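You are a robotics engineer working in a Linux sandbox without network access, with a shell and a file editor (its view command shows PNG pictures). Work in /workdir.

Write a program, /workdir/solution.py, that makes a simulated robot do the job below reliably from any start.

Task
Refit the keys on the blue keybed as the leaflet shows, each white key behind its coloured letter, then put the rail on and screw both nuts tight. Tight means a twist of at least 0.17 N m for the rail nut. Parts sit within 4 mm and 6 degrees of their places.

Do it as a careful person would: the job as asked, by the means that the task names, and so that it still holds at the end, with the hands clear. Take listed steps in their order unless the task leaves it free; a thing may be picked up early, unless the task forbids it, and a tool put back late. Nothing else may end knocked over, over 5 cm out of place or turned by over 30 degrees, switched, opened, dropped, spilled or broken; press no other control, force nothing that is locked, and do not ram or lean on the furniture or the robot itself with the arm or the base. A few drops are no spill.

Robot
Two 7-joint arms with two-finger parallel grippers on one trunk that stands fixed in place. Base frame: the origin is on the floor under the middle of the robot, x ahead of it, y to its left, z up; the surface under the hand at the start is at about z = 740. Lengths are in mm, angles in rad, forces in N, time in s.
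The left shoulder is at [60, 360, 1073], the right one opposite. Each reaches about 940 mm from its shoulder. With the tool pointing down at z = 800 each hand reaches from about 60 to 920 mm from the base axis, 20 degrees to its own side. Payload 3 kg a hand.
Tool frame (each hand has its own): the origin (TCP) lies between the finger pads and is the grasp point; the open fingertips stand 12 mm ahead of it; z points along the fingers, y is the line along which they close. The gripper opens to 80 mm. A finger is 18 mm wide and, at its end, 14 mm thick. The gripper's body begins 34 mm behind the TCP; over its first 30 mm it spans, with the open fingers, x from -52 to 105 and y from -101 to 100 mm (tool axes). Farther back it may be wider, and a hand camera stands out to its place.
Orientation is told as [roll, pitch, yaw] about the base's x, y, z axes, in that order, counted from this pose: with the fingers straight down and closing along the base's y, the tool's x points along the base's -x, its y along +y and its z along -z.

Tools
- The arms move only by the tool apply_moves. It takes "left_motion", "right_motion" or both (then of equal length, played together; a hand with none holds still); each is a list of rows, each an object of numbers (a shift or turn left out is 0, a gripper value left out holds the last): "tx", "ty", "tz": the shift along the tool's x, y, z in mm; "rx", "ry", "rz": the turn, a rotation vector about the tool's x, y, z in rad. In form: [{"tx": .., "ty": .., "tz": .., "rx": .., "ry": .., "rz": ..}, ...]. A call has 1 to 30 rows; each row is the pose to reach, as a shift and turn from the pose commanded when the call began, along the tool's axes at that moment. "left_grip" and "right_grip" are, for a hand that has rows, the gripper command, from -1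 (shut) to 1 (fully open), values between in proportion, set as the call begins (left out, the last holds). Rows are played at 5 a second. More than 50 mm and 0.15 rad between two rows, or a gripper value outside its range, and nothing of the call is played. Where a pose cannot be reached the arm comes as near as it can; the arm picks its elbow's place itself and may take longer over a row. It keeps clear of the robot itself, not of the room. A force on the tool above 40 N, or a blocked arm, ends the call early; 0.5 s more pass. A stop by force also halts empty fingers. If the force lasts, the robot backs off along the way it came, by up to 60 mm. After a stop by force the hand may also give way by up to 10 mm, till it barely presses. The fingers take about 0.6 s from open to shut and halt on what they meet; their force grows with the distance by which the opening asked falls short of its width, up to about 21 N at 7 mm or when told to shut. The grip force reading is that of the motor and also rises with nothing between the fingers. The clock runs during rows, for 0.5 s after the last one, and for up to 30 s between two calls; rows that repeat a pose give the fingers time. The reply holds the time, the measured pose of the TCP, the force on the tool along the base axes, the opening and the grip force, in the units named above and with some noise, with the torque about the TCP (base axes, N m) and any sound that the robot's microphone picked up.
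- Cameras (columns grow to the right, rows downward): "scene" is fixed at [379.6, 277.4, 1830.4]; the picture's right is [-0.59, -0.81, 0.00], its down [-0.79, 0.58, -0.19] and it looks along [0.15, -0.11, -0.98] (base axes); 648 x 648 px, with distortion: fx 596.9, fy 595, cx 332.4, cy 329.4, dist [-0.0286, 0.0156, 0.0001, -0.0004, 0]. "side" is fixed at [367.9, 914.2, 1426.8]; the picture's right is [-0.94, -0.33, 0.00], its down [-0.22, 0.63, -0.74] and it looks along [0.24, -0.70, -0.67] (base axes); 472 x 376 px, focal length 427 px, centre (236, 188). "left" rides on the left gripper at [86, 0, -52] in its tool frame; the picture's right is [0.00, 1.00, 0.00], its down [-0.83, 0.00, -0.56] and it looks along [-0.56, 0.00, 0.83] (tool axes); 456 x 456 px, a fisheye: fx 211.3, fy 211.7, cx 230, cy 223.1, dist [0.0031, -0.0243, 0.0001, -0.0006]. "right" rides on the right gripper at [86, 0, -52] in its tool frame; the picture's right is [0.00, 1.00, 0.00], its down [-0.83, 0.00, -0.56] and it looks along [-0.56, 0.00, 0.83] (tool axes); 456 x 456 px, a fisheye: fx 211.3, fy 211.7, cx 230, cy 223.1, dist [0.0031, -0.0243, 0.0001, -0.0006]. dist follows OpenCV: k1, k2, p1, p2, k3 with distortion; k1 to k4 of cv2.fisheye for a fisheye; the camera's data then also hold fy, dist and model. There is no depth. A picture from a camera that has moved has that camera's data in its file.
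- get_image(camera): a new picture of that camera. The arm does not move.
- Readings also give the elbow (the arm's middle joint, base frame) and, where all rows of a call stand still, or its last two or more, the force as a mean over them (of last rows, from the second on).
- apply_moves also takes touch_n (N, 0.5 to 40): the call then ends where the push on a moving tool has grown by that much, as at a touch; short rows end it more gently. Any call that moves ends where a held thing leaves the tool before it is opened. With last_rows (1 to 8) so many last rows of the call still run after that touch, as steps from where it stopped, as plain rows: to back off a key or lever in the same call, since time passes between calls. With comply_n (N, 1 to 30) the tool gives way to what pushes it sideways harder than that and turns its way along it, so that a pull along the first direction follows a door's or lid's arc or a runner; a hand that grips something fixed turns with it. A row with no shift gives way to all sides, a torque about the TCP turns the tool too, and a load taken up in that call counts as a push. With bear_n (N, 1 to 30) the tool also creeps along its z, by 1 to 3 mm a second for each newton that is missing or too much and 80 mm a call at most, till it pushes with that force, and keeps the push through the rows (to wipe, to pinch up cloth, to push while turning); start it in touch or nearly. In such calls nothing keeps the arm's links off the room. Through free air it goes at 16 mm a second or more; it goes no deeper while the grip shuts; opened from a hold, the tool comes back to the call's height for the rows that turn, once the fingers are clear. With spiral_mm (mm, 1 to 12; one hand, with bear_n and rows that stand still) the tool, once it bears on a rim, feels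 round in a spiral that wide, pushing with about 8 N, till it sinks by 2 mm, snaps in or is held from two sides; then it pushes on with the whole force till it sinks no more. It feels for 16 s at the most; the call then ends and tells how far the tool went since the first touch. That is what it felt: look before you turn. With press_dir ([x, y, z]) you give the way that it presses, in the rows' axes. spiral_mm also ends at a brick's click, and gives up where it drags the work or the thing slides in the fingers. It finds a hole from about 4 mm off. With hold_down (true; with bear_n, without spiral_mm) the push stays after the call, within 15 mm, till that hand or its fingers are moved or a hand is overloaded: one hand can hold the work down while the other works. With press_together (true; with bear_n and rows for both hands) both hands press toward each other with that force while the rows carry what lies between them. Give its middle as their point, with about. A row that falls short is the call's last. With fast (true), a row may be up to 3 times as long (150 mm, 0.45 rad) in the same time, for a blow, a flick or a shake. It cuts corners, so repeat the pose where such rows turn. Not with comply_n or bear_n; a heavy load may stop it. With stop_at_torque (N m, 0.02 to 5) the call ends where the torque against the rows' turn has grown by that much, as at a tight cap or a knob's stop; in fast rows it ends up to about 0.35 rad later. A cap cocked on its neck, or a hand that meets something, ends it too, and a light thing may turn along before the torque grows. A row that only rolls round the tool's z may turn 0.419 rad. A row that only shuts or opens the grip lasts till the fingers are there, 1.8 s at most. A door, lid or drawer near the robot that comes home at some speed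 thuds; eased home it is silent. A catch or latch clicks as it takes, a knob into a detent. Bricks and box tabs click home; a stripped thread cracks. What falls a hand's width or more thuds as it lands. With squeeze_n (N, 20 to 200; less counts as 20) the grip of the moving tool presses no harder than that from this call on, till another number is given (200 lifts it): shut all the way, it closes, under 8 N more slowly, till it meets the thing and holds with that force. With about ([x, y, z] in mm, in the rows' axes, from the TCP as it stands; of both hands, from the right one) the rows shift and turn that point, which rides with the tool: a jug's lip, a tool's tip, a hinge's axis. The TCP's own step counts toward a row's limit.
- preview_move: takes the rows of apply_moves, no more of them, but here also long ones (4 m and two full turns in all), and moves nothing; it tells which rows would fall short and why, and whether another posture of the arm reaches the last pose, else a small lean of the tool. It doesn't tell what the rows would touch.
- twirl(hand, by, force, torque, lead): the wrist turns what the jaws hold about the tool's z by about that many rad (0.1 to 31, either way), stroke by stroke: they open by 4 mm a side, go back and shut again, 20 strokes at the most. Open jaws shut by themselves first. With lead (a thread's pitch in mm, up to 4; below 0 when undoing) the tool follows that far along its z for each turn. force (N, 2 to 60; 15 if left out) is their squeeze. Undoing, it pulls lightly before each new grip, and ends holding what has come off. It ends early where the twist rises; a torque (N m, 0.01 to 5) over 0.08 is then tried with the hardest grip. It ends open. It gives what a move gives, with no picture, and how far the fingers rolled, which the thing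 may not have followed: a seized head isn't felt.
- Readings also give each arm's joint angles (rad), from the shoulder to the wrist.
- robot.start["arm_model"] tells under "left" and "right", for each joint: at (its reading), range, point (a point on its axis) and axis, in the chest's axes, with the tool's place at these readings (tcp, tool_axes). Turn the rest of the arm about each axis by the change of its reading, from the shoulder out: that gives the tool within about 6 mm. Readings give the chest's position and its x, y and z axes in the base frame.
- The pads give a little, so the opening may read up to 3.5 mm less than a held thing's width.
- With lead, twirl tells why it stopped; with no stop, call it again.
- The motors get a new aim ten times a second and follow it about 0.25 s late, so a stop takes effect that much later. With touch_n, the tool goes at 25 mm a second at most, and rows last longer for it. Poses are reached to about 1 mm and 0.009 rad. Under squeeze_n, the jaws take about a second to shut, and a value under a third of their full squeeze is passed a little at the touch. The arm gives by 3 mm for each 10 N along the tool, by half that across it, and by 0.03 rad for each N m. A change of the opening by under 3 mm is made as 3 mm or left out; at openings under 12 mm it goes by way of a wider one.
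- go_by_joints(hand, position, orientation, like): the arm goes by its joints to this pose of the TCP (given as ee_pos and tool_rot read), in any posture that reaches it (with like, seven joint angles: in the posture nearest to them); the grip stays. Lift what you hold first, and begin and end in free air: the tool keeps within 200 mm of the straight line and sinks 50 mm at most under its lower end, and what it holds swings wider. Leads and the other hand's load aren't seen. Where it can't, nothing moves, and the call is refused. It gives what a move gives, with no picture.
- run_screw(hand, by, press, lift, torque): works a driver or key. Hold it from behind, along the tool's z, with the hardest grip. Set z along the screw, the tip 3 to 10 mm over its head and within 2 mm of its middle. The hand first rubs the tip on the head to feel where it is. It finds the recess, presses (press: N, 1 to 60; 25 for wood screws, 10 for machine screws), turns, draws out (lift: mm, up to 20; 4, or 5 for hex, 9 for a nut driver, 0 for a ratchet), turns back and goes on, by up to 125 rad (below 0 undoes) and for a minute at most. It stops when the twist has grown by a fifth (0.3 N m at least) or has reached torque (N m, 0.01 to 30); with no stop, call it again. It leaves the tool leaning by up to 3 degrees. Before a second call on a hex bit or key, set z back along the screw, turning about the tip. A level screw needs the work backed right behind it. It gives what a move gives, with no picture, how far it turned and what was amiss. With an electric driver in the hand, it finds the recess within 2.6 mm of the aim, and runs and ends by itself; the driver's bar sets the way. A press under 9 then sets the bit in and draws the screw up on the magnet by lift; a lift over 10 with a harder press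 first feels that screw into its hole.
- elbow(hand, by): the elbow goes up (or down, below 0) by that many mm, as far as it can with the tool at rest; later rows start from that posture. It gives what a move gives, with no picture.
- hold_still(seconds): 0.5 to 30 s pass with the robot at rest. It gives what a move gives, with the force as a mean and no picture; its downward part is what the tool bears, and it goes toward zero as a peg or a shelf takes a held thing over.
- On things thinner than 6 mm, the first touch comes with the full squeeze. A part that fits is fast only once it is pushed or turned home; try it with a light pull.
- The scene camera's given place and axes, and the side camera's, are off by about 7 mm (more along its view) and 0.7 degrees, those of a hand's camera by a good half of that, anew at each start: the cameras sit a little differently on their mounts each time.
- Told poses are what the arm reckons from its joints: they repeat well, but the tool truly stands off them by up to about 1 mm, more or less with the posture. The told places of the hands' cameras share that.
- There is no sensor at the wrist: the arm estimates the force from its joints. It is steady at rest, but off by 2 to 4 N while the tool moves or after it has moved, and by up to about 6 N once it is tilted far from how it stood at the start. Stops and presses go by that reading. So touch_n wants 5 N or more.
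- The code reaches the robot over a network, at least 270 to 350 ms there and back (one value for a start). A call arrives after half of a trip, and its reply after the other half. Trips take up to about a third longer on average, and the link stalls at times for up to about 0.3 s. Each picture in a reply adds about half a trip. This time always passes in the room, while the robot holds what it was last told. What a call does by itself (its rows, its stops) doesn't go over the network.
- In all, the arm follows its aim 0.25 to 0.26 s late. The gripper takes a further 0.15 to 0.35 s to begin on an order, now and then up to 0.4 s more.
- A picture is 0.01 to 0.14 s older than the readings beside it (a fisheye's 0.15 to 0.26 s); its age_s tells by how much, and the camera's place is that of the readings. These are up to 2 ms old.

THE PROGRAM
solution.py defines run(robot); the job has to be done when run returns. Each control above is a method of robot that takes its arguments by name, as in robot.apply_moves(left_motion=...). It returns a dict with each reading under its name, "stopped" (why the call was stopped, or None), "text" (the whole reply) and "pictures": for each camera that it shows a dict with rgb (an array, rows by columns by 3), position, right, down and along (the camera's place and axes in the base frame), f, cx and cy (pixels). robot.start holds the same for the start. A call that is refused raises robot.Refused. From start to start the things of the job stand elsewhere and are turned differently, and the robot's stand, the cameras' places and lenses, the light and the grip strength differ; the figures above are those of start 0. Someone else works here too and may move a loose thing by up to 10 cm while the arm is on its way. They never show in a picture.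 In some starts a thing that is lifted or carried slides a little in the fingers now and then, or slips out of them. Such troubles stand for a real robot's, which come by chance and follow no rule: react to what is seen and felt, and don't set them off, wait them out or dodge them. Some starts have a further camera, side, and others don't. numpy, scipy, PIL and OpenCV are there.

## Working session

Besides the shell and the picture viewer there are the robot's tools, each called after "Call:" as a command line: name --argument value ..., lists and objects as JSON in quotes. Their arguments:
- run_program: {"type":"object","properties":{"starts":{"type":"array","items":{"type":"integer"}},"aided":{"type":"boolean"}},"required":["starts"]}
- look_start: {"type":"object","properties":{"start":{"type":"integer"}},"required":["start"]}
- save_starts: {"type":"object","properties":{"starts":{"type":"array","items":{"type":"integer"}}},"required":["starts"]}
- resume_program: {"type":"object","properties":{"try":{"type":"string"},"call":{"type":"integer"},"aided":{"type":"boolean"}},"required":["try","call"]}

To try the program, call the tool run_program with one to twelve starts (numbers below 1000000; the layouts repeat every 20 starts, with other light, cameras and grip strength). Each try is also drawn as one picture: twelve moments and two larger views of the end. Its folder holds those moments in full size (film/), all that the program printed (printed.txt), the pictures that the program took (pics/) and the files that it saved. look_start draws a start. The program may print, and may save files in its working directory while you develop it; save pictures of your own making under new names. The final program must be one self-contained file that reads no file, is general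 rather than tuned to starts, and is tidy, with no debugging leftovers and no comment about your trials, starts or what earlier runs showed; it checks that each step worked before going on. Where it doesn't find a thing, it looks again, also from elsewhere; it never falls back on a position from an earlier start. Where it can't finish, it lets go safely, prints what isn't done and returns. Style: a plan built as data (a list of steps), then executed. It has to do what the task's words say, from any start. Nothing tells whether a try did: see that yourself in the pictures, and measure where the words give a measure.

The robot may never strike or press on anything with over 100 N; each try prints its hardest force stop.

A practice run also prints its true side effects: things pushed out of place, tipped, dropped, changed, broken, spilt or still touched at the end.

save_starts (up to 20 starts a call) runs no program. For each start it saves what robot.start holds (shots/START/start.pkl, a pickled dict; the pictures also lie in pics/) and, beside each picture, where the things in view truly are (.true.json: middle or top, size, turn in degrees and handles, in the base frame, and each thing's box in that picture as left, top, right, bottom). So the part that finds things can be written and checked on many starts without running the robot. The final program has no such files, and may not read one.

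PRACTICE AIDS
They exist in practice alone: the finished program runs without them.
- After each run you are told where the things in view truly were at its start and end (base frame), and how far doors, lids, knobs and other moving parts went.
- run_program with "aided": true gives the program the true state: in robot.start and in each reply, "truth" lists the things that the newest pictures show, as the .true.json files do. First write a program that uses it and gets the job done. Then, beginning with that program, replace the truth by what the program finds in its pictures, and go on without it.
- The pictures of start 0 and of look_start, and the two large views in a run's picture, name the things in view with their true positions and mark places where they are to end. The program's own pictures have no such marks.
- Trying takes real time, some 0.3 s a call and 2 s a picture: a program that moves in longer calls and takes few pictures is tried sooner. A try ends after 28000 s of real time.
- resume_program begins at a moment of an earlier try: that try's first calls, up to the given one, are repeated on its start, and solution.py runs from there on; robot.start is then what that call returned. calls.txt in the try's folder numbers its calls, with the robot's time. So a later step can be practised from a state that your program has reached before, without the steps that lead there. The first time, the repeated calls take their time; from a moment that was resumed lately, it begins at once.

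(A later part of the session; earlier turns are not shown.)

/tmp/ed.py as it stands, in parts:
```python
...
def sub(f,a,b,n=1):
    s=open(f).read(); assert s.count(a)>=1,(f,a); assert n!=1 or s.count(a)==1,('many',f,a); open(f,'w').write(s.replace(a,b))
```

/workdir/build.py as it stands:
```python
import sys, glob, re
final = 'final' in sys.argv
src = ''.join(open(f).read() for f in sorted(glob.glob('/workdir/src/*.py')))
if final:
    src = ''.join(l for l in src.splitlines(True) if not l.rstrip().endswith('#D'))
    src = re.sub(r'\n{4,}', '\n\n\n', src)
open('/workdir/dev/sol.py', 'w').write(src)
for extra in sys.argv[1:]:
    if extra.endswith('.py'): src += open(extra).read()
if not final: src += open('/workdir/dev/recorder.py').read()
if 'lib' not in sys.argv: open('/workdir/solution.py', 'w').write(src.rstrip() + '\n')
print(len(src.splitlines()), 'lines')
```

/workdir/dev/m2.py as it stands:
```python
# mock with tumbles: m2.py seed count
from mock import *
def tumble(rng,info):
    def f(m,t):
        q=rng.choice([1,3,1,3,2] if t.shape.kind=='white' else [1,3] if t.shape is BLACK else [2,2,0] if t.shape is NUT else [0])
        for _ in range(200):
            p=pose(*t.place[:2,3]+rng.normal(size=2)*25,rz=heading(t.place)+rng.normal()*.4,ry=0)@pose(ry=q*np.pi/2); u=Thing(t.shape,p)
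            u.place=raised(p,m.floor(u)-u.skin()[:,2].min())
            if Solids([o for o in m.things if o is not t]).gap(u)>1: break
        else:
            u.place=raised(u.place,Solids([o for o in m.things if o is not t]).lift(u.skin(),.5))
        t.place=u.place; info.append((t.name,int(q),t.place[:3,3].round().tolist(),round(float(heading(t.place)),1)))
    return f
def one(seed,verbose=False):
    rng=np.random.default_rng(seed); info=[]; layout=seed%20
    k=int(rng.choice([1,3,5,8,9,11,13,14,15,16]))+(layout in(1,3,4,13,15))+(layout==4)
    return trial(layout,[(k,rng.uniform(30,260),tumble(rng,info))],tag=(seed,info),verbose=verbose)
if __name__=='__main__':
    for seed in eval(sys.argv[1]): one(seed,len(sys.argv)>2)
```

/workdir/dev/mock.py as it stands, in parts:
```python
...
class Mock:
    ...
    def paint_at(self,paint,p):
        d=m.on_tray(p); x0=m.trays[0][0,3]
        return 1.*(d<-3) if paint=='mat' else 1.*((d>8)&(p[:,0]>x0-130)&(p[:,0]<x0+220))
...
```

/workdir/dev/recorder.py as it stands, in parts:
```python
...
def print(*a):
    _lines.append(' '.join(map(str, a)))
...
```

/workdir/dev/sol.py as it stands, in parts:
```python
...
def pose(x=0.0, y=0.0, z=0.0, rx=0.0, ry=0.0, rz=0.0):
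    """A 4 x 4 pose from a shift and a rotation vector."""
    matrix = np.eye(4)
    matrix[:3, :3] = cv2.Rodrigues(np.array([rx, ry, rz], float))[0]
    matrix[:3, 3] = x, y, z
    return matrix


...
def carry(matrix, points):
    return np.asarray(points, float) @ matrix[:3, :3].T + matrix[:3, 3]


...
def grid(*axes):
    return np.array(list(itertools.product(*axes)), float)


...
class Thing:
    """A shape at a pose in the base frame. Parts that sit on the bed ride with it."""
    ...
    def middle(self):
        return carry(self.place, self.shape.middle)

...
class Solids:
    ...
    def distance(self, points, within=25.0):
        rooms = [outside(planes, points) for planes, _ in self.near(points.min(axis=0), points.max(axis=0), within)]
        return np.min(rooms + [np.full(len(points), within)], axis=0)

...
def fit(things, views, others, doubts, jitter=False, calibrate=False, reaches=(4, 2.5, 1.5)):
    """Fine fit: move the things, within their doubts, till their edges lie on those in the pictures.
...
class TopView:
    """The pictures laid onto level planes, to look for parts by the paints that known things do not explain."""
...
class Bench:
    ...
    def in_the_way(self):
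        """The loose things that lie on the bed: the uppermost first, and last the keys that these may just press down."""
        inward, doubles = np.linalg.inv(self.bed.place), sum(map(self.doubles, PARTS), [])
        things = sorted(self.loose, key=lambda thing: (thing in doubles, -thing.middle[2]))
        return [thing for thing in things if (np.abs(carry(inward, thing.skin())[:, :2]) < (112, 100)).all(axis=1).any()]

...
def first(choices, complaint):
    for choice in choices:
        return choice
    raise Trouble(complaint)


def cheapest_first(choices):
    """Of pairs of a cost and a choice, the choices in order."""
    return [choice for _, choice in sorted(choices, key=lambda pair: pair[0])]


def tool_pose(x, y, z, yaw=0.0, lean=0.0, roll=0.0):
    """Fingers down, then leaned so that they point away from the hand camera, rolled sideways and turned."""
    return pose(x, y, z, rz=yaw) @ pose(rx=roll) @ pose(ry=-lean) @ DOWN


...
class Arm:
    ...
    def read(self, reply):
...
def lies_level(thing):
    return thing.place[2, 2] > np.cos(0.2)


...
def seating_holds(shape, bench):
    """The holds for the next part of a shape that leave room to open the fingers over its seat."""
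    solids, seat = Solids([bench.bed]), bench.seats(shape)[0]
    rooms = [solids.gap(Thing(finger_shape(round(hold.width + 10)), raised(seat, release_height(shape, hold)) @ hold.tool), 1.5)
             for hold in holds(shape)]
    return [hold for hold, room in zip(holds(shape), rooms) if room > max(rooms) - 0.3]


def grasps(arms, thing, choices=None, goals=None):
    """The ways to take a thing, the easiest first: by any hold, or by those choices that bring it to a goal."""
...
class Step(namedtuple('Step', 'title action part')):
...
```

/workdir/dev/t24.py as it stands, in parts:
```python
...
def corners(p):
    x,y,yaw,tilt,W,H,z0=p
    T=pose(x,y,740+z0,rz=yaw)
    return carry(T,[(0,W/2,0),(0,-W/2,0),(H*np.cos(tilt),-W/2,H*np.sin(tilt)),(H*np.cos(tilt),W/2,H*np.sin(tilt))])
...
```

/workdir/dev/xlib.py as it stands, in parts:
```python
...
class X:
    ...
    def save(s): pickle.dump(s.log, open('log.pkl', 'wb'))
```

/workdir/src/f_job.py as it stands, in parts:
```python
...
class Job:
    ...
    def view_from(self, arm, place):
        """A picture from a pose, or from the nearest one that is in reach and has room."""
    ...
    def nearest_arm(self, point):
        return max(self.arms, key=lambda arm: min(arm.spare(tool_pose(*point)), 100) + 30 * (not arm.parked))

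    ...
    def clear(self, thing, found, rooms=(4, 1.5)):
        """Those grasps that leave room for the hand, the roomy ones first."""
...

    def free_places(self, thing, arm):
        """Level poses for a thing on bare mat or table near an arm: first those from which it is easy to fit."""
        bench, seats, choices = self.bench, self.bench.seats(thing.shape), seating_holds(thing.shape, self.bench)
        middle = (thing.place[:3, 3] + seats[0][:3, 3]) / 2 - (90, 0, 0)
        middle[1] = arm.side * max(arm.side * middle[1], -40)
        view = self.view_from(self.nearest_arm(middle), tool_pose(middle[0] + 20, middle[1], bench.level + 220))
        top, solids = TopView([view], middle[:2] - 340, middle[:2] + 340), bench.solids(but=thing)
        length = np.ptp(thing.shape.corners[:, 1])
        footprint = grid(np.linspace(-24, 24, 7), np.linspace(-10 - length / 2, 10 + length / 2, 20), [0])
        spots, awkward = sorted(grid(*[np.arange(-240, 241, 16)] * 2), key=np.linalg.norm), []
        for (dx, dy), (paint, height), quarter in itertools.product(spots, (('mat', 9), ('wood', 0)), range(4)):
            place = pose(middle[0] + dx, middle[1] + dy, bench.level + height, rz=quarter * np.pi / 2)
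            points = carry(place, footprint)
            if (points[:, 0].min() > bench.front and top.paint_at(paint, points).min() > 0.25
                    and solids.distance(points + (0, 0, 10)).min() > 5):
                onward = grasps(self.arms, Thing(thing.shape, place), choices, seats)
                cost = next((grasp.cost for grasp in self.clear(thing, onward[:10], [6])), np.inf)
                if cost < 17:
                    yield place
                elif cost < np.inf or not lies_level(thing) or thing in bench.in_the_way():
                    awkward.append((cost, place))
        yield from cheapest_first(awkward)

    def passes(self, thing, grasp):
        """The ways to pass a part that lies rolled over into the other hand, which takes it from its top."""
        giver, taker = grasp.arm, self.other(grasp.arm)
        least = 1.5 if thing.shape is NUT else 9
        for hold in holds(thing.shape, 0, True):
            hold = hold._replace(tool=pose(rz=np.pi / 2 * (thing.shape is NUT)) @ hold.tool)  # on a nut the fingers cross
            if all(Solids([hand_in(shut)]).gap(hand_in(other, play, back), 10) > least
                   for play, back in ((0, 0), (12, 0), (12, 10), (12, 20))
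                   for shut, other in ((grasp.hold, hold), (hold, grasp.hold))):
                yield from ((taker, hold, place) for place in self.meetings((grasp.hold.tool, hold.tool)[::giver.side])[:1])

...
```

```bash
cd /workdir; sed -n 361,700p src/f_job.py
```

```text
                    way = way[30:]
                print('  stroked', offset(start, arm.place).round(2), arm.reply[arm.name + '_force'])  #D
                arm.move(raised(arm.place, 30))
                thing.place = pose(*shift) @ thing.place
                if not press:  # it was pushed over, and has to be found anew
                    self.bench.loose.remove(thing)
                self.look_again(self.doubted)
                return True
        return False

    def tip_over(self, thing):
        """Push a nut that stands on its rim over onto its boss. Tells whether there was one, and a way."""
        if thing.shape is not NUT or abs(thing.place[2, 2]) > 0.85:
            return False
        way = unit(thing.place[:3, 2] * (-1, -1, 0))
        start = np.r_[thing.middle[:2], thing.skin()[:, 2].max() - 6] - 29 * way
        return self.stroke(thing, [start], 36 * way)

    def slides(self, thing, direction):
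        """The shortest shift in a direction, if any, after which the fingers have room at one of a thing's ends."""
        bench, solids = self.bench, self.bench.solids(but=thing)
        ends = [hold for hold in holds(thing.shape, roll_of(thing)[0], True)
                if abs(hold.tool[1, 3]) > thing.shape.corners[:, 1].max() - 20]
        touch, under = min(solids.gap(thing), 0), np.r_[thing.middle[:2], thing.skin()[:, 2].min()]
        for shift in np.arange(8, 150, 8)[:, None] * direction:
            moved = Thing(thing.shape, pose(*shift) @ thing.place)
            falls = under[2] > bench.level + 14 and solids.distance(np.array([under + shift]))[0] > 10
            falls |= shift[0] < 0 and under[0] + shift[0] < bench.front + 15
            if falls or solids.gap(moved) < touch - 3 or bench.in_tray(moved.skin()) > bench.in_tray(thing.skin()):
                return
            if any(self.clear(thing, grasps(self.arms, moved, ends), [4])):
                yield shift + 8 * direction
                return

    def drag(self, thing):
        """Slide a thing under the fingertips to where it can be taken. Tells whether there was a way."""
        along, own = thing.place[:3, 1], Solids([thing])
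        directions = [unit(along * (way, way, 0)) for way in (1, -1)]
        directions += [(self.bench.bed.place @ pose(rz=eighth * np.pi / 4))[:3, 0] for eighth in range(8)]
        if lies_level(thing) and thing.shape is not NUT:  # dragged sideways, it would fall over
            directions = [direction for direction in directions if abs(direction @ along) > 0.9]
        shifts = [shift for direction in directions for shift in self.slides(thing, direction)]
        shares = (0,) if thing.shape is NUT else (0, 0.35, -0.35, 0.7, -0.7)
        points = [thing.middle + along * share * thing.shape.corners[:, 1].max() for share in shares]
        points = [point + UP * own.lift(point[None], 0) for point in points]
        return any(self.stroke(thing, points, shift, 2.5)
                   for shift in sorted(shifts, key=lambda shift: 2 * np.linalg.norm(shift) - abs(shift @ along)))

    def set_aside(self, thing):
        """Take one step toward having a thing upright and free: move it, or the neighbour that hems it in."""
        own = Solids([thing])
        neighbours = [other for other in self.bench.loose if other is not thing and own.gap(other, 30) < 25]
        if not (self.tip_over(thing) or self.carry_aside(thing) or self.drag(thing)
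                or any(map(self.carry_aside, sorted(neighbours, key=own.gap)))):
            self.bench.spurn(thing)
            self.doubted, self.balked = thing.middle, []
            raise Trouble('the part cannot be taken where it lies')

    # -- fitting

    def see_held(self, arm):
        """Find the held part and the bed in one picture, so that the camera's errors drop out."""
        thing, view = arm.held, arm.look()
        expected, bed_before = thing.place, self.bench.bed.place  #D
        self.bench.loose.append(thing)
        try:
            self.bench.track(thing, [view], IN_HAND)
            self.see_bed([view])
        finally:
            self.bench.loose.remove(thing)
        print('  held', offset(expected, thing.place).round(3), round(thing.match, 2), 'bed', offset(bed_before, self.bench.bed.place).round(3), round(self.bench.bed.match, 2))  #D
        if thing.match < 0.35:
            raise Trouble('the part is not to be seen in the fingers')
        arm.hold = arm.hold._replace(tool=np.linalg.inv(thing.place) @ arm.place)

    def line_up(self, arm, hover):
        """Bring the held part to a pose over the bed, going by what the hand's camera shows."""
        # A black key's front end is hard to tell from its dark slot, but shows well over the white keys.
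        viewed = pose(y=-14 * (arm.held.shape is BLACK)) @ hover
        for _ in range(3):
            self.go(arm, self.bench.bed.place @ viewed @ arm.hold.tool)
            self.see_held(arm)
            if miss(arm.held, self.bench.bed.place @ viewed) < 2.5:
                break

    def lower(self, arm, seat):
        """Lower the held part over its pins or studs, as far as the fingers may go."""
        bed, shape = self.bench.bed, arm.held.shape
        on_studs = shape in (RAIL, NUT)
        hover = raised(seat, STUD_TOP + 9 - seat[2, 3] if on_studs else 29)
        for shift in ((0, 0), (0, 0), (0, 1.5), (0, -1.5), (1.2, 0), (-1.2, 0)):
            self.line_up(arm, hover)
            aim = bed.place @ pose(*shift)
            arm.settle(aim @ hover @ arm.hold.tool)
            rise = -1.5 if on_studs else release_height(shape, arm.hold) + max(0, TABLE - self.bench.level)
            goal = aim @ raised(seat, rise) @ arm.hold.tool
            arm.feel(goal)
            if on_studs and arm.place[2, 3] - goal[2, 3] > 5:
                arm.search_hole()
            print('  down: rise', round(rise, 1), 'left', offset(goal, arm.place)[:3].round(1), 'z', round(arm.place[2, 3], 1), 'F', arm.reply[arm.name + '_force'])  #D
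            if arm.place[2, 3] - goal[2, 3] < (5 if on_studs else 2.5):
                return
            arm.move(at_height(arm.place, (aim @ hover @ arm.hold.tool)[2, 3]))
        raise Trouble('the part does not go onto its pins')

    def see_seated(self, arm, name):
        """Look from aside whether a part sits on its seat, and whether the others still do."""
        bench, x = self.bench, PARTS[name].seat[0, 3]
        aside = 72 if PARTS[name].shape is BLACK else 45
        views = [self.view_of_bed(np.clip(x - aside * np.sign(x), -70, 70), arm=arm)]
        self.see_bed(views)
        seated = bench.sits(name, views)
        print('  seated', seated, bench.last, 'bed', round(bench.bed.match, 2))  #D
        if not seated:
            raise Trouble('the part is not seen to sit on its seat')
        others = list(bench.fitted)
        bench.set_fitted(name, PARTS[name].seat)
        for other in others:
            if bench.seems_off(other, views):
                raise Trouble(f'{other} seems to have come off its seat')

    def fit_part(self, name):
        bench, shape, fitted = self.bench, PARTS[name].shape, set(self.bench.fitted)
        for _ in range(5):
            seats, fitting = bench.seats(shape), seating_holds(shape, bench)
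            strays = bench.in_the_way()
            things = [] if strays else self.find(shape)
            choices = [(grasp, thing) for thing in things if lies_level(thing)
                       for grasp in itertools.islice(self.clear(thing, grasps(self.arms, thing, fitting, seats)), 1)]
            if choices:
                break
            self.set_aside((strays + things)[0])
            if strays:
                self.review_bed()
            if set(bench.fitted) != fitted:  # another step may be due now
                return
        else:
            raise Trouble('the part cannot be brought to its seat')
        grasp, thing = min(choices, key=lambda choice: choice[0].cost)
        arm, seat = grasp.arm, np.linalg.inv(bench.bed.place) @ easiest(grasp.arm, grasp.hold, seats)[1]
        self.pick(thing, grasp, grasp.start)
        self.lower(arm, seat)
        self.doubted = arm.let_go().place[:3, 3]
        self.see_seated(arm, name)

    def check_fitted(self, _):
        fitted = set(self.bench.fitted)
        self.doubted = self.bench.bed.place[:3, 3]
        self.review_bed()
        if fitted - set(self.bench.fitted):
            raise Trouble('a part is off its seat')

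    # -- the nuts

    def over_stud(self, arm, name):
        """The pose in which a hand takes a nut on its stud to turn it."""
        seat = self.bench.fitted.get(name, PARTS[name].seat)
        return tool_pose(*(self.bench.bed.place @ seat)[:3, 3] + (0, 0, 15.5), -0.2 * arm.side)

    def pulls(self, name):
        """The ways to slide the bed by a post till an upright hand can turn freely over its stud, each with its cost."""
        bed, leaflet = self.bench.bed.place, Solids([self.bench.leaflet])
        corners = carry(bed, BED.bodies[0].corners)
        for arm, angle in itertools.product(self.arms, (0, -0.2, 0.2, -0.4, 0.4)):
            over, direction = raised(self.over_stud(arm, name), -THREAD_LENGTH), pose(rz=angle)[:3, :3] @ (-1, 0, 0)
            ways = (way for way in range(0, 70, 2) if arm.spare(pose(*direction * way) @ over) > SPARE + 5
                    and leaflet.gap(Thing(SWEPT, pose(*direction * way) @ over)) > 4)
            for way in itertools.islice(ways, 1):
                # The hand turns as the bed would by itself, and makes up for the give of the arm.
                lever, way = np.cross(over[:3, 3] - bed[:3, 3], direction)[2], way + 4 * (way > 0)
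                motion = pose(*over[:3, 3] + direction * way, rz=way * lever / (150 ** 2 + lever ** 2)) @ pose(*-over[:3, 3])
                shifts = carry(motion, corners) - corners
                yield np.linalg.norm(shifts.mean(axis=0)) + np.abs(shifts[:, 1]).max(), arm, motion

    def draw_bed_near(self, _):
        """Where a stud is out of an upright hand's reach, pull the bed a little nearer by that post."""
        bench = self.bench
        for name in ('left nut', 'right nut') * 2:
            cost, arm, motion = first(sorted(self.pulls(name), key=lambda pull: pull[0]), 'a stud is out of reach')
            if cost < 1:
                continue
            self.see_bed([self.view_of_bed(0, arm=arm)])
            before = bench.bed.place  #D
            post, leaflet = bench.bed.place @ pose(*PARTS[name].seat[:2, 3], POST_TOP + 3), Solids([bench.leaflet])
            grips = [(post @ tool_pose(0, 0, 0, quarter * np.pi / 2, lean), 20 if quarter % 2 else 40)
                     for lean in (0, 0.12, -0.12, 0.24, -0.24, -0.4) for quarter in (1, 3, 0, 2)]
            tool, width = first(((tool, width) for tool, width in grips if arm.spare(tool) > SPARE
                                 and leaflet.gap(Thing(hand_shape(width + 12), tool)) > 8), 'the post is out of reach')
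            self.travel(arm, at_height(tool, bench.level + LOOK_HEIGHT), width + 12)
            if arm.feel(tool) > 2:
                raise Trouble('the fingers met something beside the post')
            arm.grip(0)
            print('  pull', name, round(cost), offset(bench.bed.place, motion @ bench.bed.place).round(2), arm.name, arm.opening)  #D
            arm.play(arm.between(arm.place, motion @ arm.place, 5), touch_n=30)
            arm.grip(width + 12)
            bench.bed.place = motion @ bench.bed.place
            views = [self.view_from(arm, tool_pose(*bench.bed.place[:2, 3], bench.level + 160))]
            if not bench.track(bench.bed, views, BED_UNSURE):
                self.doubted = bench.bed.place[:3, 3]
                raise Trouble('the keybed did not follow')
            print('  pulled', offset(before, bench.bed.place).round(3))  #D

    def see_nut(self, arm, name):
        """Find a nut on its stud. Tells how far it stands over the rail."""
        bench, known = self.bench, self.bench.fitted[name]
        views = [self.view_of_bed(0.55 * known[0, 3], 40, arm)]
        self.see_bed(views)
        nut = Thing(NUT, bench.bed.place @ known)
        bench.set_fitted(name, None)
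        seen = bench.track(nut, views, SEATED * (1, 0.5, 2, 1, 1, 1))
        height = offset(bench.bed.place, nut.place)[2]
        bench.set_fitted(name, at_height(known, np.clip(height, RAIL_TOP, RAIL_TOP + THREAD_LENGTH)))
        print('  nut', seen, round(nut.match, 2), offset(bench.bed.place @ PARTS[name].seat, nut.place).round(2))  #D
        if not seen:
            raise Trouble('the nut is not to be seen on its stud')
        return height - RAIL_TOP

    def twirl(self, arm, name, by, torque):
        """Turn a nut down. Tells whether the twist rose to the torque."""
        tool = self.over_stud(arm, name)
        self.travel(arm, raised(tool, 28), 36)
        arm.settle(raised(tool, 20))
        if arm.feel(tool) > 2:
            raise Trouble('the fingers met something beside the nut')
        arm.read(self.robot.twirl(hand=arm.name, by=by, force=20, torque=torque, lead=THREAD_PITCH))
        print('  twirl', arm.name, torque, 'rose' in arm.reply['text'], round(arm.reply['clock']), arm.reply.get('fingers rolled'), (arm.place[:3, 3] - tool[:3, 3]).round(1), arm.reply[arm.name + '_torque'], [l for l in arm.reply['text'].splitlines() if 'sound' in l or 'heard' in l])  #D
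        resisted = 'rose to the torque' in arm.reply['text']
        arm.unwind()
        return resisted

    def tighten(self, name):
        """Run a nut down, pull it up as hard as the fingers can, and make sure that it resists enough."""
        arms = sorted(self.arms, key=lambda arm: (-min(arm.spare(self.over_stud(arm, name)), 40), arm.parked))
        arms = [arm for arm in arms if arm.spare(self.over_stud(arm, name)) > SPARE] or arms[:1]
        arm, (running, final, proof) = arms[self.attempt % len(arms)], NUT_TORQUES
        self.doubted = self.bench.bed.place[:3, 3]
        height, resisted = self.see_nut(arm, name), False
        for _ in range(5):
            way = 2 * np.pi * np.clip(height, 0, THREAD_LENGTH) / THREAD_PITCH
            resisted = self.twirl(arm, name, min(way + 4, 20), running)
            before, height = height, self.see_nut(arm, name)
            if height < 1.5 and (resisted or before - height < 0.5):
                break
        else:
            raise Trouble('the nut does not go down its thread')
        if not (self.twirl(arm, name, 2, final) or resisted or self.twirl(arm, name, 3, proof)):
            raise Trouble('the nut does not resist enough')

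    # -- running the plan

    def recover(self):
        """After trouble: get the hands free and look again where things are in doubt."""
        for arm in self.arms:
            if arm.has_lost():
                self.doubted, arm.held = arm.held.place[:3, 3], None
        for arm in sorted(self.arms, key=lambda arm: arm.held is not None):
            if arm.held:
                self.park(self.other(arm))
                self.put_down(arm)
                self.doubted = self.bench.bed.place[:3, 3]
            elif arm.tangled:
                self.park(arm)
        if self.doubted is not None:
            self.look_again(None if self.doubted is EVERYWHERE else self.doubted)

    def is_done(self, step):
        if step.action is Job.fit_part:
            return step.part in self.bench.fitted
        return step in self.done

    def execute(self, plan):
        """Always take the first step that is not done, so that a part which has come off is put back."""
        tries, troubled = dict.fromkeys(plan, 0), False
        while True:
            step = next((step for step in plan if not self.is_done(step)), None)
            if step is None or tries[step] == 10:
                return
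            print(step, tries[step], round(max(arm.reply['clock'] for arm in self.arms)))  #D
            self.step = step  #D
            self.attempt, tries[step] = tries[step], tries[step] + 1
            self.bench.lenience = 0.02 * max(0, self.attempt - 2)
            try:
                if troubled:
                    self.recover()
                    troubled = False
                    if step is not next((step for step in plan if not self.is_done(step)), None):
                        continue
                self.doubted = None
                step.action(self, step.part)
                self.done = set(plan[:plan.index(step) + 1])
            except (Trouble, self.robot.Refused) as trouble:
                print(f'{step.title}: {trouble}')
                troubled = True

    def clear_hands(self):
        """Set down what is still held and take both arms out of the way."""
        for arm in sorted(self.arms, key=lambda arm: arm.held is not None):
            for action in (self.put_down,) * (arm.held is not None) + (self.park,):
                try:
                    action(arm)
                except (Trouble, self.robot.Refused) as trouble:
                    arm.held = None
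                    print(f'clear the hands: {trouble}')


class Step(namedtuple('Step', 'title action part')):
    def __str__(self): return self.title  #D


PLAN = [
    Step('find the keybed and the parts', Job.survey, None),
    Step('have the keybed within reach', Job.draw_bed_near, None),
    *[Step(f'fit the white key {note}', Job.fit_part, note) for note in WHITE_NOTES],
    *[Step(f'fit the black key {note}', Job.fit_part, note) for note in BLACK_NOTES],
    Step('check the keys', Job.check_fitted, None),
    Step('put the rail on', Job.fit_part, 'rail'),
    Step('put the left nut on', Job.fit_part, 'left nut'),
    Step('put the right nut on', Job.fit_part, 'right nut'),
    Step('screw the left nut tight', Job.tighten, 'left nut'),
    Step('screw the right nut tight', Job.tighten, 'right nut'),
    Step('check all parts', Job.check_fitted, None),
]


def run(robot):
    np.set_printoptions(precision=3, suppress=True, linewidth=200)  #D
    job = Job(robot)
    job.execute(PLAN)
    job.clear_hands()
    left = [step.title for step in PLAN if not job.is_done(step)]
    print('Not done: ' + '; '.join(left) if left else 'Done.')
```

```bash
cd /workdir; ls runs | tail -12; ls runs/030* | head -20; for d in runs/030*271* runs/030*/*271*; do [ -f $d/log.txt ] && { echo $d; grep -nE "twirl|nut |screw" $d/log.txt | cut -c1-220 | tail -32; }; done
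```

```text
029_start251
029_start252
029_start253
029_start256
030_start251
030_start261
030_start263
030_start264
030_start271
030_start273
030_start275
030_start277
runs/030_start251:
calls.txt
film
film.png
log.txt
pics
printed.txt
rec.pkl
solution.py

runs/030_start261:
calls.txt
film
film.png
log.txt
pics
printed.txt
rec.pkl
solution.py

runs/030_start271
26:  found True nut [ 669. -225.  749.] roll -0.02 pitch 0.0 17 0.91 1.0
27:  found True nut [ 679. -159.  749.] roll -0.01 pitch 0.01 16 0.85 1.0
133:put the left nut on 0 471
144:put the right nut on 0 526
152:screw the left nut tight 0 560
154:  nut True 0.87 [-0.57 -0.14  0.19 -0.01 -0.   -0.  ]
155:  twirl left 0.23 False 645 19.373 [ 0.3 -0.6 -1.7] [0.17, -0.09, -0.18] []
156:  nut True 0.94 [-0.22 -1.49 -2.11 -0.   -0.01 -0.  ]
157:  twirl left 0.23 False 730 19.373 [-0.  -0.7 -2.9] [0.02, 0.18, 0.08] []
158:  nut True 0.81 [-0.06 -0.72 -5.69  0.03 -0.05  0.02]
159:  twirl left 0.23 False 783 5.934 [-1.2 -0.2  0.7] [0.09, -0.24, -0.12] []
160:  nut True 0.84 [-0.32 -0.11 -5.92 -0.   -0.    0.  ]
161:  twirl left 0.3 False 811 2.007 [ 0.3 -0.3  0.3] [0.01, 0.17, -0.17] []
162:  twirl left 0.19 False 842 3.002 [-0.7 -0.2  0.7] [0.24, 0.26, -0.12] []
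163:screw the left nut tight: the nut does not resist enough
164:screw the left nut tight 1 846
166:  nut True 0.86 [-0.33 -0.21 -5.82  0.01  0.    0.  ]
167:  twirl left 0.23 False 898 5.114 [-1.6 -1.3  2. ] [-0.05, -0.01, -0.01] []
168:  nut True 0.77 [-0.49 -0.21 -5.97  0.    0.    0.  ]
169:  twirl left 0.3 False 922 2.007 [-0.1  0.2 -0.3] [0.29, 0.2, 0.1] []
171:  twirl left 0.19 True 957 1.693 [-0.1 -0.2  0.7] [0.1, 0.17, -0.14] []
172:screw the right nut tight 0 957
173:  nut True 0.8 [ 0.59 -0.18 -0.05  0.    0.    0.  ]
174:  twirl left 0.23 False 1034 19.722 [-0.4 -0.3 -3.3] [0.18, 0.3, -0.05] []
175:  nut True 0.77 [ 0.44 -0.39 -3.15  0.01 -0.    0.  ]
177:  twirl left 0.23 True 1125 18.239 [-0.7 -1.2 -2.5] [0.0, 0.18, -0.1] []
178:  nut True 0.79 [ 0.2  -1.32 -5.17  0.06 -0.01  0.  ]
179:  twirl left 0.3 False 1158 2.007 [-0.3 -1.3  0.7] [-0.07, 0.16, -0.09] []
```

```bash
cd /workdir; cat dev/m5.py; cat dev/pl.sh; cat dev/recorder.py
```

```text
from m2 import *
import os
_fp=Job.free_places
def ca(self,thing):
    found=list(itertools.islice(self.clear(thing, grasps(self.arms, thing)), 150))
    ways=((g,*w) for g in found for w in itertools.islice(self.passes(thing,g),3)); ways=list(itertools.islice(ways,15))
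    print('front',round(self.bench.front),'grasps',len(found),'ways',[(a.name[0],round(h.tool[1,3]),round(float(h.cost),1)) for g,a,h,m in ways])
    P=list(itertools.islice(self.free_places(thing,ways[0][1]),60)); print('places',len(P),[(round(p[0,3]),round(p[1,3]),round(heading(p),1)) for p in P[:12]])
    solids=self.bench.solids(but=thing); n=[0,0]
    for p in P:
        for g,a,h,m in ways:
            c,goal=easiest(a,h,twins(thing.shape,p)); n[0]+=c<np.inf; n[1]+=bool(c<np.inf and self.opening_for(solids,goal@h.tool,h.width,4))
    print('reach, room',n); sys.stdout.flush(); os._exit(0)
Job.carry_aside=ca
one(int(sys.argv[1]))
grep -v "found False" /workdir/runs/$1/log.txt | sed -E 's/stopped in row ([0-9]+) \((left|right) hand\): the force on the tool changed by as much.*(\[[^]]*\])$/touch \3/; s/np.float64//g' | grep -v "^  elbow" | cut -c1-${3:-150} | awk "/^$2/,0"


# ---- development only: record what the program saw and believed
import pickle as _pickle, time as _time
_LOG = dict(views=[], tracks=[], notes=[])
_SHN = {PARTS[n].shape: (p if n in WHITE_NOTES else PARTS[n].shape.kind) for n in PARTS for p in [WHITE_NOTES.get(n, (0, 0))[1]]}
_SHN[BED] = 'bed'; _SHN[LEAFLET] = 'leaflet'
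def _dump(t): return (_SHN[t.shape], t.place.copy(), [(_SHN[s], p.copy()) for s, p in t.riders], t.match)
class _Robot:
    def __init__(s, robot): s.r, s.start, s.Refused, s.n, s.truth = robot, robot.start, robot.Refused, 0, None
    def __getattr__(s, k): return getattr(s.r, k)
    def get_image(s, camera):
        r = s.r.get_image(camera=camera); s.n += 1; s.truth = r.get('truth'); _LOG['robot'] = (s.n, s.truth, None); return r
_view_init = View.__init__
def _init(self, picture, camera, tool=None, opening=0.0):
    _view_init(self, picture, camera, tool, opening)
    self.index = len(_LOG['views']); n, truth, clock = _LOG.get('robot', (0, None, 0))
    _LOG['views'].append(dict(n=n, truth=truth, clock=clock, tool=tool, opening=opening, error=camera.error.copy(), gain=camera.gain.copy(), step=_step()))
View.__init__ = _init
_track = Bench.track
def _tr(self, thing, views, doubt, *a, **k):
    import sys
    case = dict(by=sys._getframe(1).f_code.co_name, step=_step(), thing=_dump(thing), others=[_dump(t) for t in self.things if t is not thing], views=[v.index for v in views], doubt=doubt, errors=[v.camera.error.copy() for v in views])
    ok = _track(self, thing, views, doubt, *a, **k)
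    case.update(ok=ok, after=_dump(thing)); _LOG['tracks'].append(case)
    return ok
Bench.track = _tr
_ji = Job.__init__
def _j(self, robot):
    _ji(self, robot); _LOG_JOB[:] = [self]
Job.__init__ = _j
_LOG_JOB = []
def _step(): return str(getattr(_LOG_JOB[0], 'step', None)) if _LOG_JOB else None
_fl = Bench.find_loose
def _f(self, views, low, high, *a, **k):
    _LOG.setdefault('finds', []).append(dict(views=[v.index for v in views], errors=[v.camera.error.copy() for v in views], low=low, high=high, things=[_dump(t) for t in self.things], fitted=dict(self.fitted), step=_step(), fallen=bool(a or k)))
    return _fl(self, views, low, high, *a, **k)
Bench.find_loose = _f
import builtins as _b, traceback as _tb
_lines = []
def print(*a):
    _lines.append(' '.join(map(str, a)))
_run = run
def run(robot):
    t = _time.time(); c = _time.process_time()
    try: _run(_Robot(robot))
    except Exception:
        print(_tb.format_exc()); _b.print(_tb.format_exc()[-420:])
    finally:
        open('log.txt', 'w').write('\n'.join(_lines) + '\n')
        _b.print('\n'.join(l[:110] for l in _lines if l[:1] not in ' T' and ': ' in l)[-700:])
        _b.print('real', round(_time.time() - t), 'cpu', round(_time.process_time() - c))
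        _pickle.dump(_LOG, open('rec.pkl', 'wb'))
```

```bash
cd /workdir; python3 build.py lib; cd dev; (timeout 250 python3 m5.py 113 2>&1 | tail -8 | cut -c1-600); cat m2.py | head -70
```

```text
1971 lines
front 548 grasps 150 ways [('r', -83, 12.1), ('r', -72, 10.9), ('r', -83, 11.8), ('r', -83, 12.1), ('r', -83, 25.8), ('r', -83, 26.1), ('r', 83, 9.8), ('r', 83, 23.8), ('r', 83, 23.8), ('r', 83, 8.1), ('r', 72, 8.7), ('r', 83, 8.8), ('r', 83, 9.8), ('r', 83, 10.1), ('r', 83, 23.8)]
places 0 []
reach, room [0, 0]
# mock with tumbles: m2.py seed count
from mock import *
def tumble(rng,info):
    def f(m,t):
        q=rng.choice([1,3,1,3,2] if t.shape.kind=='white' else [1,3] if t.shape is BLACK else [2,2,0] if t.shape is NUT else [0])
        for _ in range(200):
            p=pose(*t.place[:2,3]+rng.normal(size=2)*25,rz=heading(t.place)+rng.normal()*.4,ry=0)@pose(ry=q*np.pi/2); u=Thing(t.shape,p)
            u.place=raised(p,m.floor(u)-u.skin()[:,2].min())
            if Solids([o for o in m.things if o is not t]).gap(u)>1: break
        else:
            u.place=raised(u.place,Solids([o for o in m.things if o is not t]).lift(u.skin(),.5))
        t.place=u.place; info.append((t.name,int(q),t.place[:3,3].round().tolist(),round(float(heading(t.place)),1)))
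    return f
def one(seed,verbose=False):
    rng=np.random.default_rng(seed); info=[]; layout=seed%20
    k=int(rng.choice([1,3,5,8,9,11,13,14,15,16]))+(layout in(1,3,4,13,15))+(layout==4)
    return trial(layout,[(k,rng.uniform(30,260),tumble(rng,info))],tag=(seed,info),verbose=verbose)
if __name__=='__main__':
    for seed in eval(sys.argv[1]): one(seed,len(sys.argv)>2)
```

```bash
cd /workdir; ls shots | tr '\n' ' '; ls shots/13/pics; python3 - <<'E'
from PIL import Image
im=Image.open('/workdir/shots/13/pics/000_scene.png'); print(im.size); im.resize((972,972),Image.LANCZOS).save('/workdir/v/s13.png')
E
```

```text
0 1 10 11 12 13 14 15 16 17 18 19 2 3 4 5 6 7 8 9 000_left.json
000_left.png
000_left.true.json
000_right.json
000_right.png
000_right.true.json
000_scene.json
000_scene.png
000_scene.true.json
000_side.json
000_side.png
000_side.true.json
(648, 648)
```

View /workdir/v/s13.png

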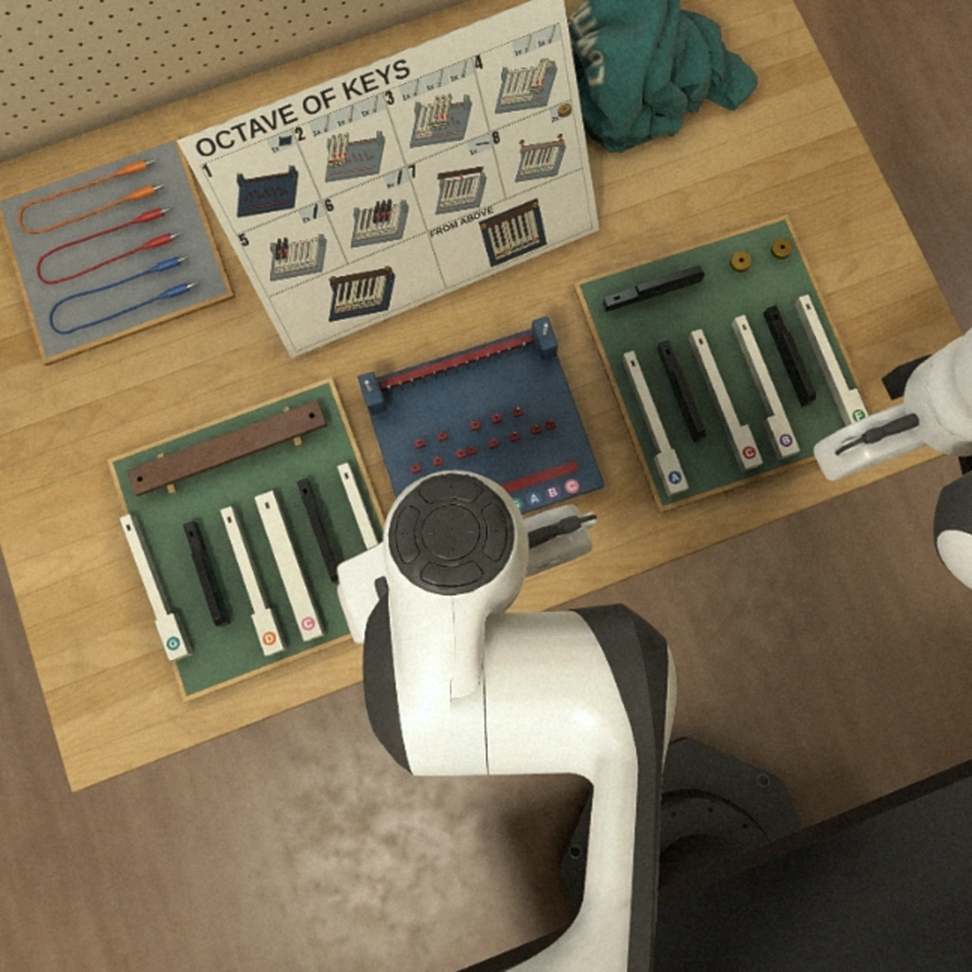

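```bash
cd /workdir; python3 - <<'E'
exec(open('/tmp/ed.py').read())
f='src/f_job.py'
s=open(f).read()
a=s.index("    def free_places(self, thing, arm):"); b=s.index("    def passes(self, thing, grasp):")
new='''    def bare_places(self, thing, middle):
        """Level poses around a point in which a thing would lie on bare mat or table, the nearest first."""
        bench, (x, y, _) = self.bench, middle
        view = self.view_from(self.nearest_arm(middle), tool_pose(x + 20, y, bench.level + 220))
        top, solids = TopView([view], middle[:2] - 340, middle[:2] + 340), bench.solids(but=thing)
        length = np.ptp(thing.shape.corners[:, 1])
        footprint = grid(np.linspace(-24, 24, 7), np.linspace(-10 - length / 2, 10 + length / 2, 20), [0])
        spots = sorted(grid(*[np.arange(-240, 241, 16)] * 2), key=np.linalg.norm)
        for (dx, dy), (paint, height), quarter in itertools.product(spots, (('mat', 9), ('wood', 0)), range(4)):
            place = pose(x + dx, y + dy, bench.level + height, rz=quarter * np.pi / 2)
            points = carry(place, footprint)
            if (points[:, 0].min() > bench.front and top.paint_at(paint, points).min() > 0.25
                    and solids.distance(points + (0, 0, 10)).min() > 5):
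                yield place

    def free_places(self, thing, arm):
        """Where an arm may set a thing down: first the places from which it is easy to fit."""
        bench, seats, choices = self.bench, self.bench.seats(thing.shape), seating_holds(thing.shape, self.bench)
        (x, y, z), awkward = (thing.place[:3, 3] + seats[0][:3, 3]) / 2, []
        for aside in (max(arm.side * y, -40), 450):
            for place in self.bare_places(thing, np.array([x - 90, arm.side * aside, z])):
                onward = grasps(self.arms, Thing(thing.shape, place), choices, seats)
                cost = next((grasp.cost for grasp in self.clear(thing, onward[:10], [6])), np.inf)
                if cost < 17:
                    yield place
                elif cost < np.inf or not lies_level(thing) or thing in bench.in_the_way():
                    awkward.append((cost, place))
        yield from cheapest_first(awkward)

'''
open(f,'w').write(s[:a]+new+s[b:])
E
python3 build.py lib; cd dev; grep -n "free_places\|TopView\|paint_at" mock.py m2.py | head; (timeout 400 python3 m2.py "[113]" 2>&1 | tail -8 | cut -c1-400)
```

```text
1977 lines
mock.py:125:        self.top=TopView(views,low,high)
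mock.py:133:    TopView.search=lambda self,thing,count:[m.bed.place.copy()]
mock.py:134:    def paint_at(self,paint,p):
mock.py:137:    TopView.paint_at=paint_at
13 (113, [('teal', 1, [763.0, 574.0, 751.0], -1.3)]) OK seated 16 clock 1130 calls 431 pics 105 carries 22 spare 7 cpu 34 [] ['fit the white key G: the part slipped out of the fingers']
```

```bash
cd /workdir; python3 - <<'E'
exec(open('/tmp/ed.py').read())
f='src/f_job.py'
sub(f,"""class Step(namedtuple('Step', 'title action part')):
    def __str__(self): return self.title  #D


PLAN = [""","""Step = namedtuple('Step', 'title action part')
PLAN = [""")
sub(f,"print(step, tries[step],","print(step.title, tries[step],")
sub(f,"self.step = step  #D","self.step = step.title  #D")
E
grep -n "\.step\b\|'step'" dev/mock.py dev/x_*.py dev/m*.py | head; python3 build.py final lib; awk 'length>120{print FILENAME":"FNR": "length": "$0}' dev/sol.py; python3 -m pyflakes dev/sol.py 2>&1 | head; python3 - <<'E'
import ast,re,collections
src=open('/workdir/dev/sol.py').read(); t=ast.parse(src)
names=collections.Counter(re.findall(r'[A-Za-z_]\w*',src))
for n in ast.walk(t):
    if isinstance(n,(ast.FunctionDef,ast.ClassDef)) and names[n.name]<2 and not n.name.startswith('__'): print('unused def',n.name)
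    if isinstance(n,ast.FunctionDef):
        st={x.id for x in ast.walk(n) if isinstance(x,ast.Name) and isinstance(x.ctx,ast.Store)}|{a.arg for a in n.args.args}
        ld={x.id for x in ast.walk(n) if isinstance(x,ast.Name) and isinstance(x.ctx,ast.Load)}
        u=st-ld-{'_','self'}
        if u: print('unused in',n.name,u)
st={x.attr for x in ast.walk(t) if isinstance(x,ast.Attribute) and isinstance(x.ctx,ast.Store)}
ld={x.attr for x in ast.walk(t) if isinstance(x,ast.Attribute) and isinstance(x.ctx,ast.Load)}
print('attrs never read',st-ld)
for n in t.body:
    if isinstance(n,ast.Assign):
        for x in ast.walk(n.targets[0]):
            if isinstance(x,ast.Name) and names[x.id]<2: print('unused const',x.id)
E
```

```text
dev/mock.py:36:        m=f'{s.job.step}: {m}'
dev/x_capture.py:7:        _LOG['step'] = name
dev/x_drop.py:8:    step = _LOG_JOB[0].step
dev/x_lie.py:91:        job.step = name
dev/x_pass.py:59:        job.step = kind
dev/x_res.py:10:    job = Job(robot); bench = job.bench; job.step = 'resume'
dev/x_resume.py:5:    job = Job(robot); job.step = 'survey'
dev/x_twist.py:30:    job = Job(robot); job.step = 'survey'
dev/x_twist2.py:5:    job = Job(robot); job.step = 'survey'
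dev/mock.py:36:        m=f'{s.job.step}: {m}'
1881 lines
dev/sol.py:824: 122:         """The loose things that lie on the bed: the uppermost first, and last the keys that these may just press down."""
dev/sol.py:827: 121:         return [thing for thing in things if (np.abs(carry(inward, thing.skin())[:, :2]) < (112, 100)).all(axis=1).any()]
dev/sol.py:919: 123:         """The angles that reach a pose nearest to the middles of their ranges, and the most that one is off its middle."""
dev/sol.py:1143: 121:         pinched = [body for body in shape.solid if body.corners[:, 1].min() < y + 10 > y - 10 < body.corners[:, 1].max()]
dev/sol.py:1186: 128:     rooms = [solids.gap(Thing(finger_shape(round(hold.width + 10)), raised(seat, release_height(shape, hold)) @ hold.tool), 1.5)
dev/sol.py:1252: 122:         stops = [place for before, place in zip([arm.place] + way, way + [target]) if np.abs(place - before).max() > 1e-3]
dev/sol.py:1295: 126:         changes = sorted(grid(range(0, 400, 10), np.arange(-5, 6) * 0.2), key=lambda change: change[0] + 200 * abs(change[1]))
dev/sol.py:1368: 125:         middle, size = (bench.bed.place[:2, 3], np.array([330, 640])) if point is None else (point[:2], np.array([260, 260]))
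dev/sol.py:1495: 122:             hold = hold._replace(tool=pose(rz=np.pi / 2 * (thing.shape is NUT)) @ hold.tool)  # on a nut the fingers cross
dev/sol.py:1499: 124:                 yield from ((taker, hold, place) for place in self.meetings((grasp.hold.tool, hold.tool)[::giver.side])[:1])
dev/sol.py:1560: 121:             if cost < np.inf and all(self.has_room(solids, pose(*way) @ tool, 0, 2) for way in np.linspace(0, shift, 5)):
dev/sol.py:1722: 121:         """The ways to slide the bed by a post till an upright hand can turn freely over its stud, each with its cost."""
dev/sol.py:1732: 125:                 motion = pose(*over[:3, 3] + direction * way, rz=way * lever / (150 ** 2 + lever ** 2)) @ pose(*-over[:3, 3])
python3.13: No module named pyflakes
unused def heading
attrs never read set()
```

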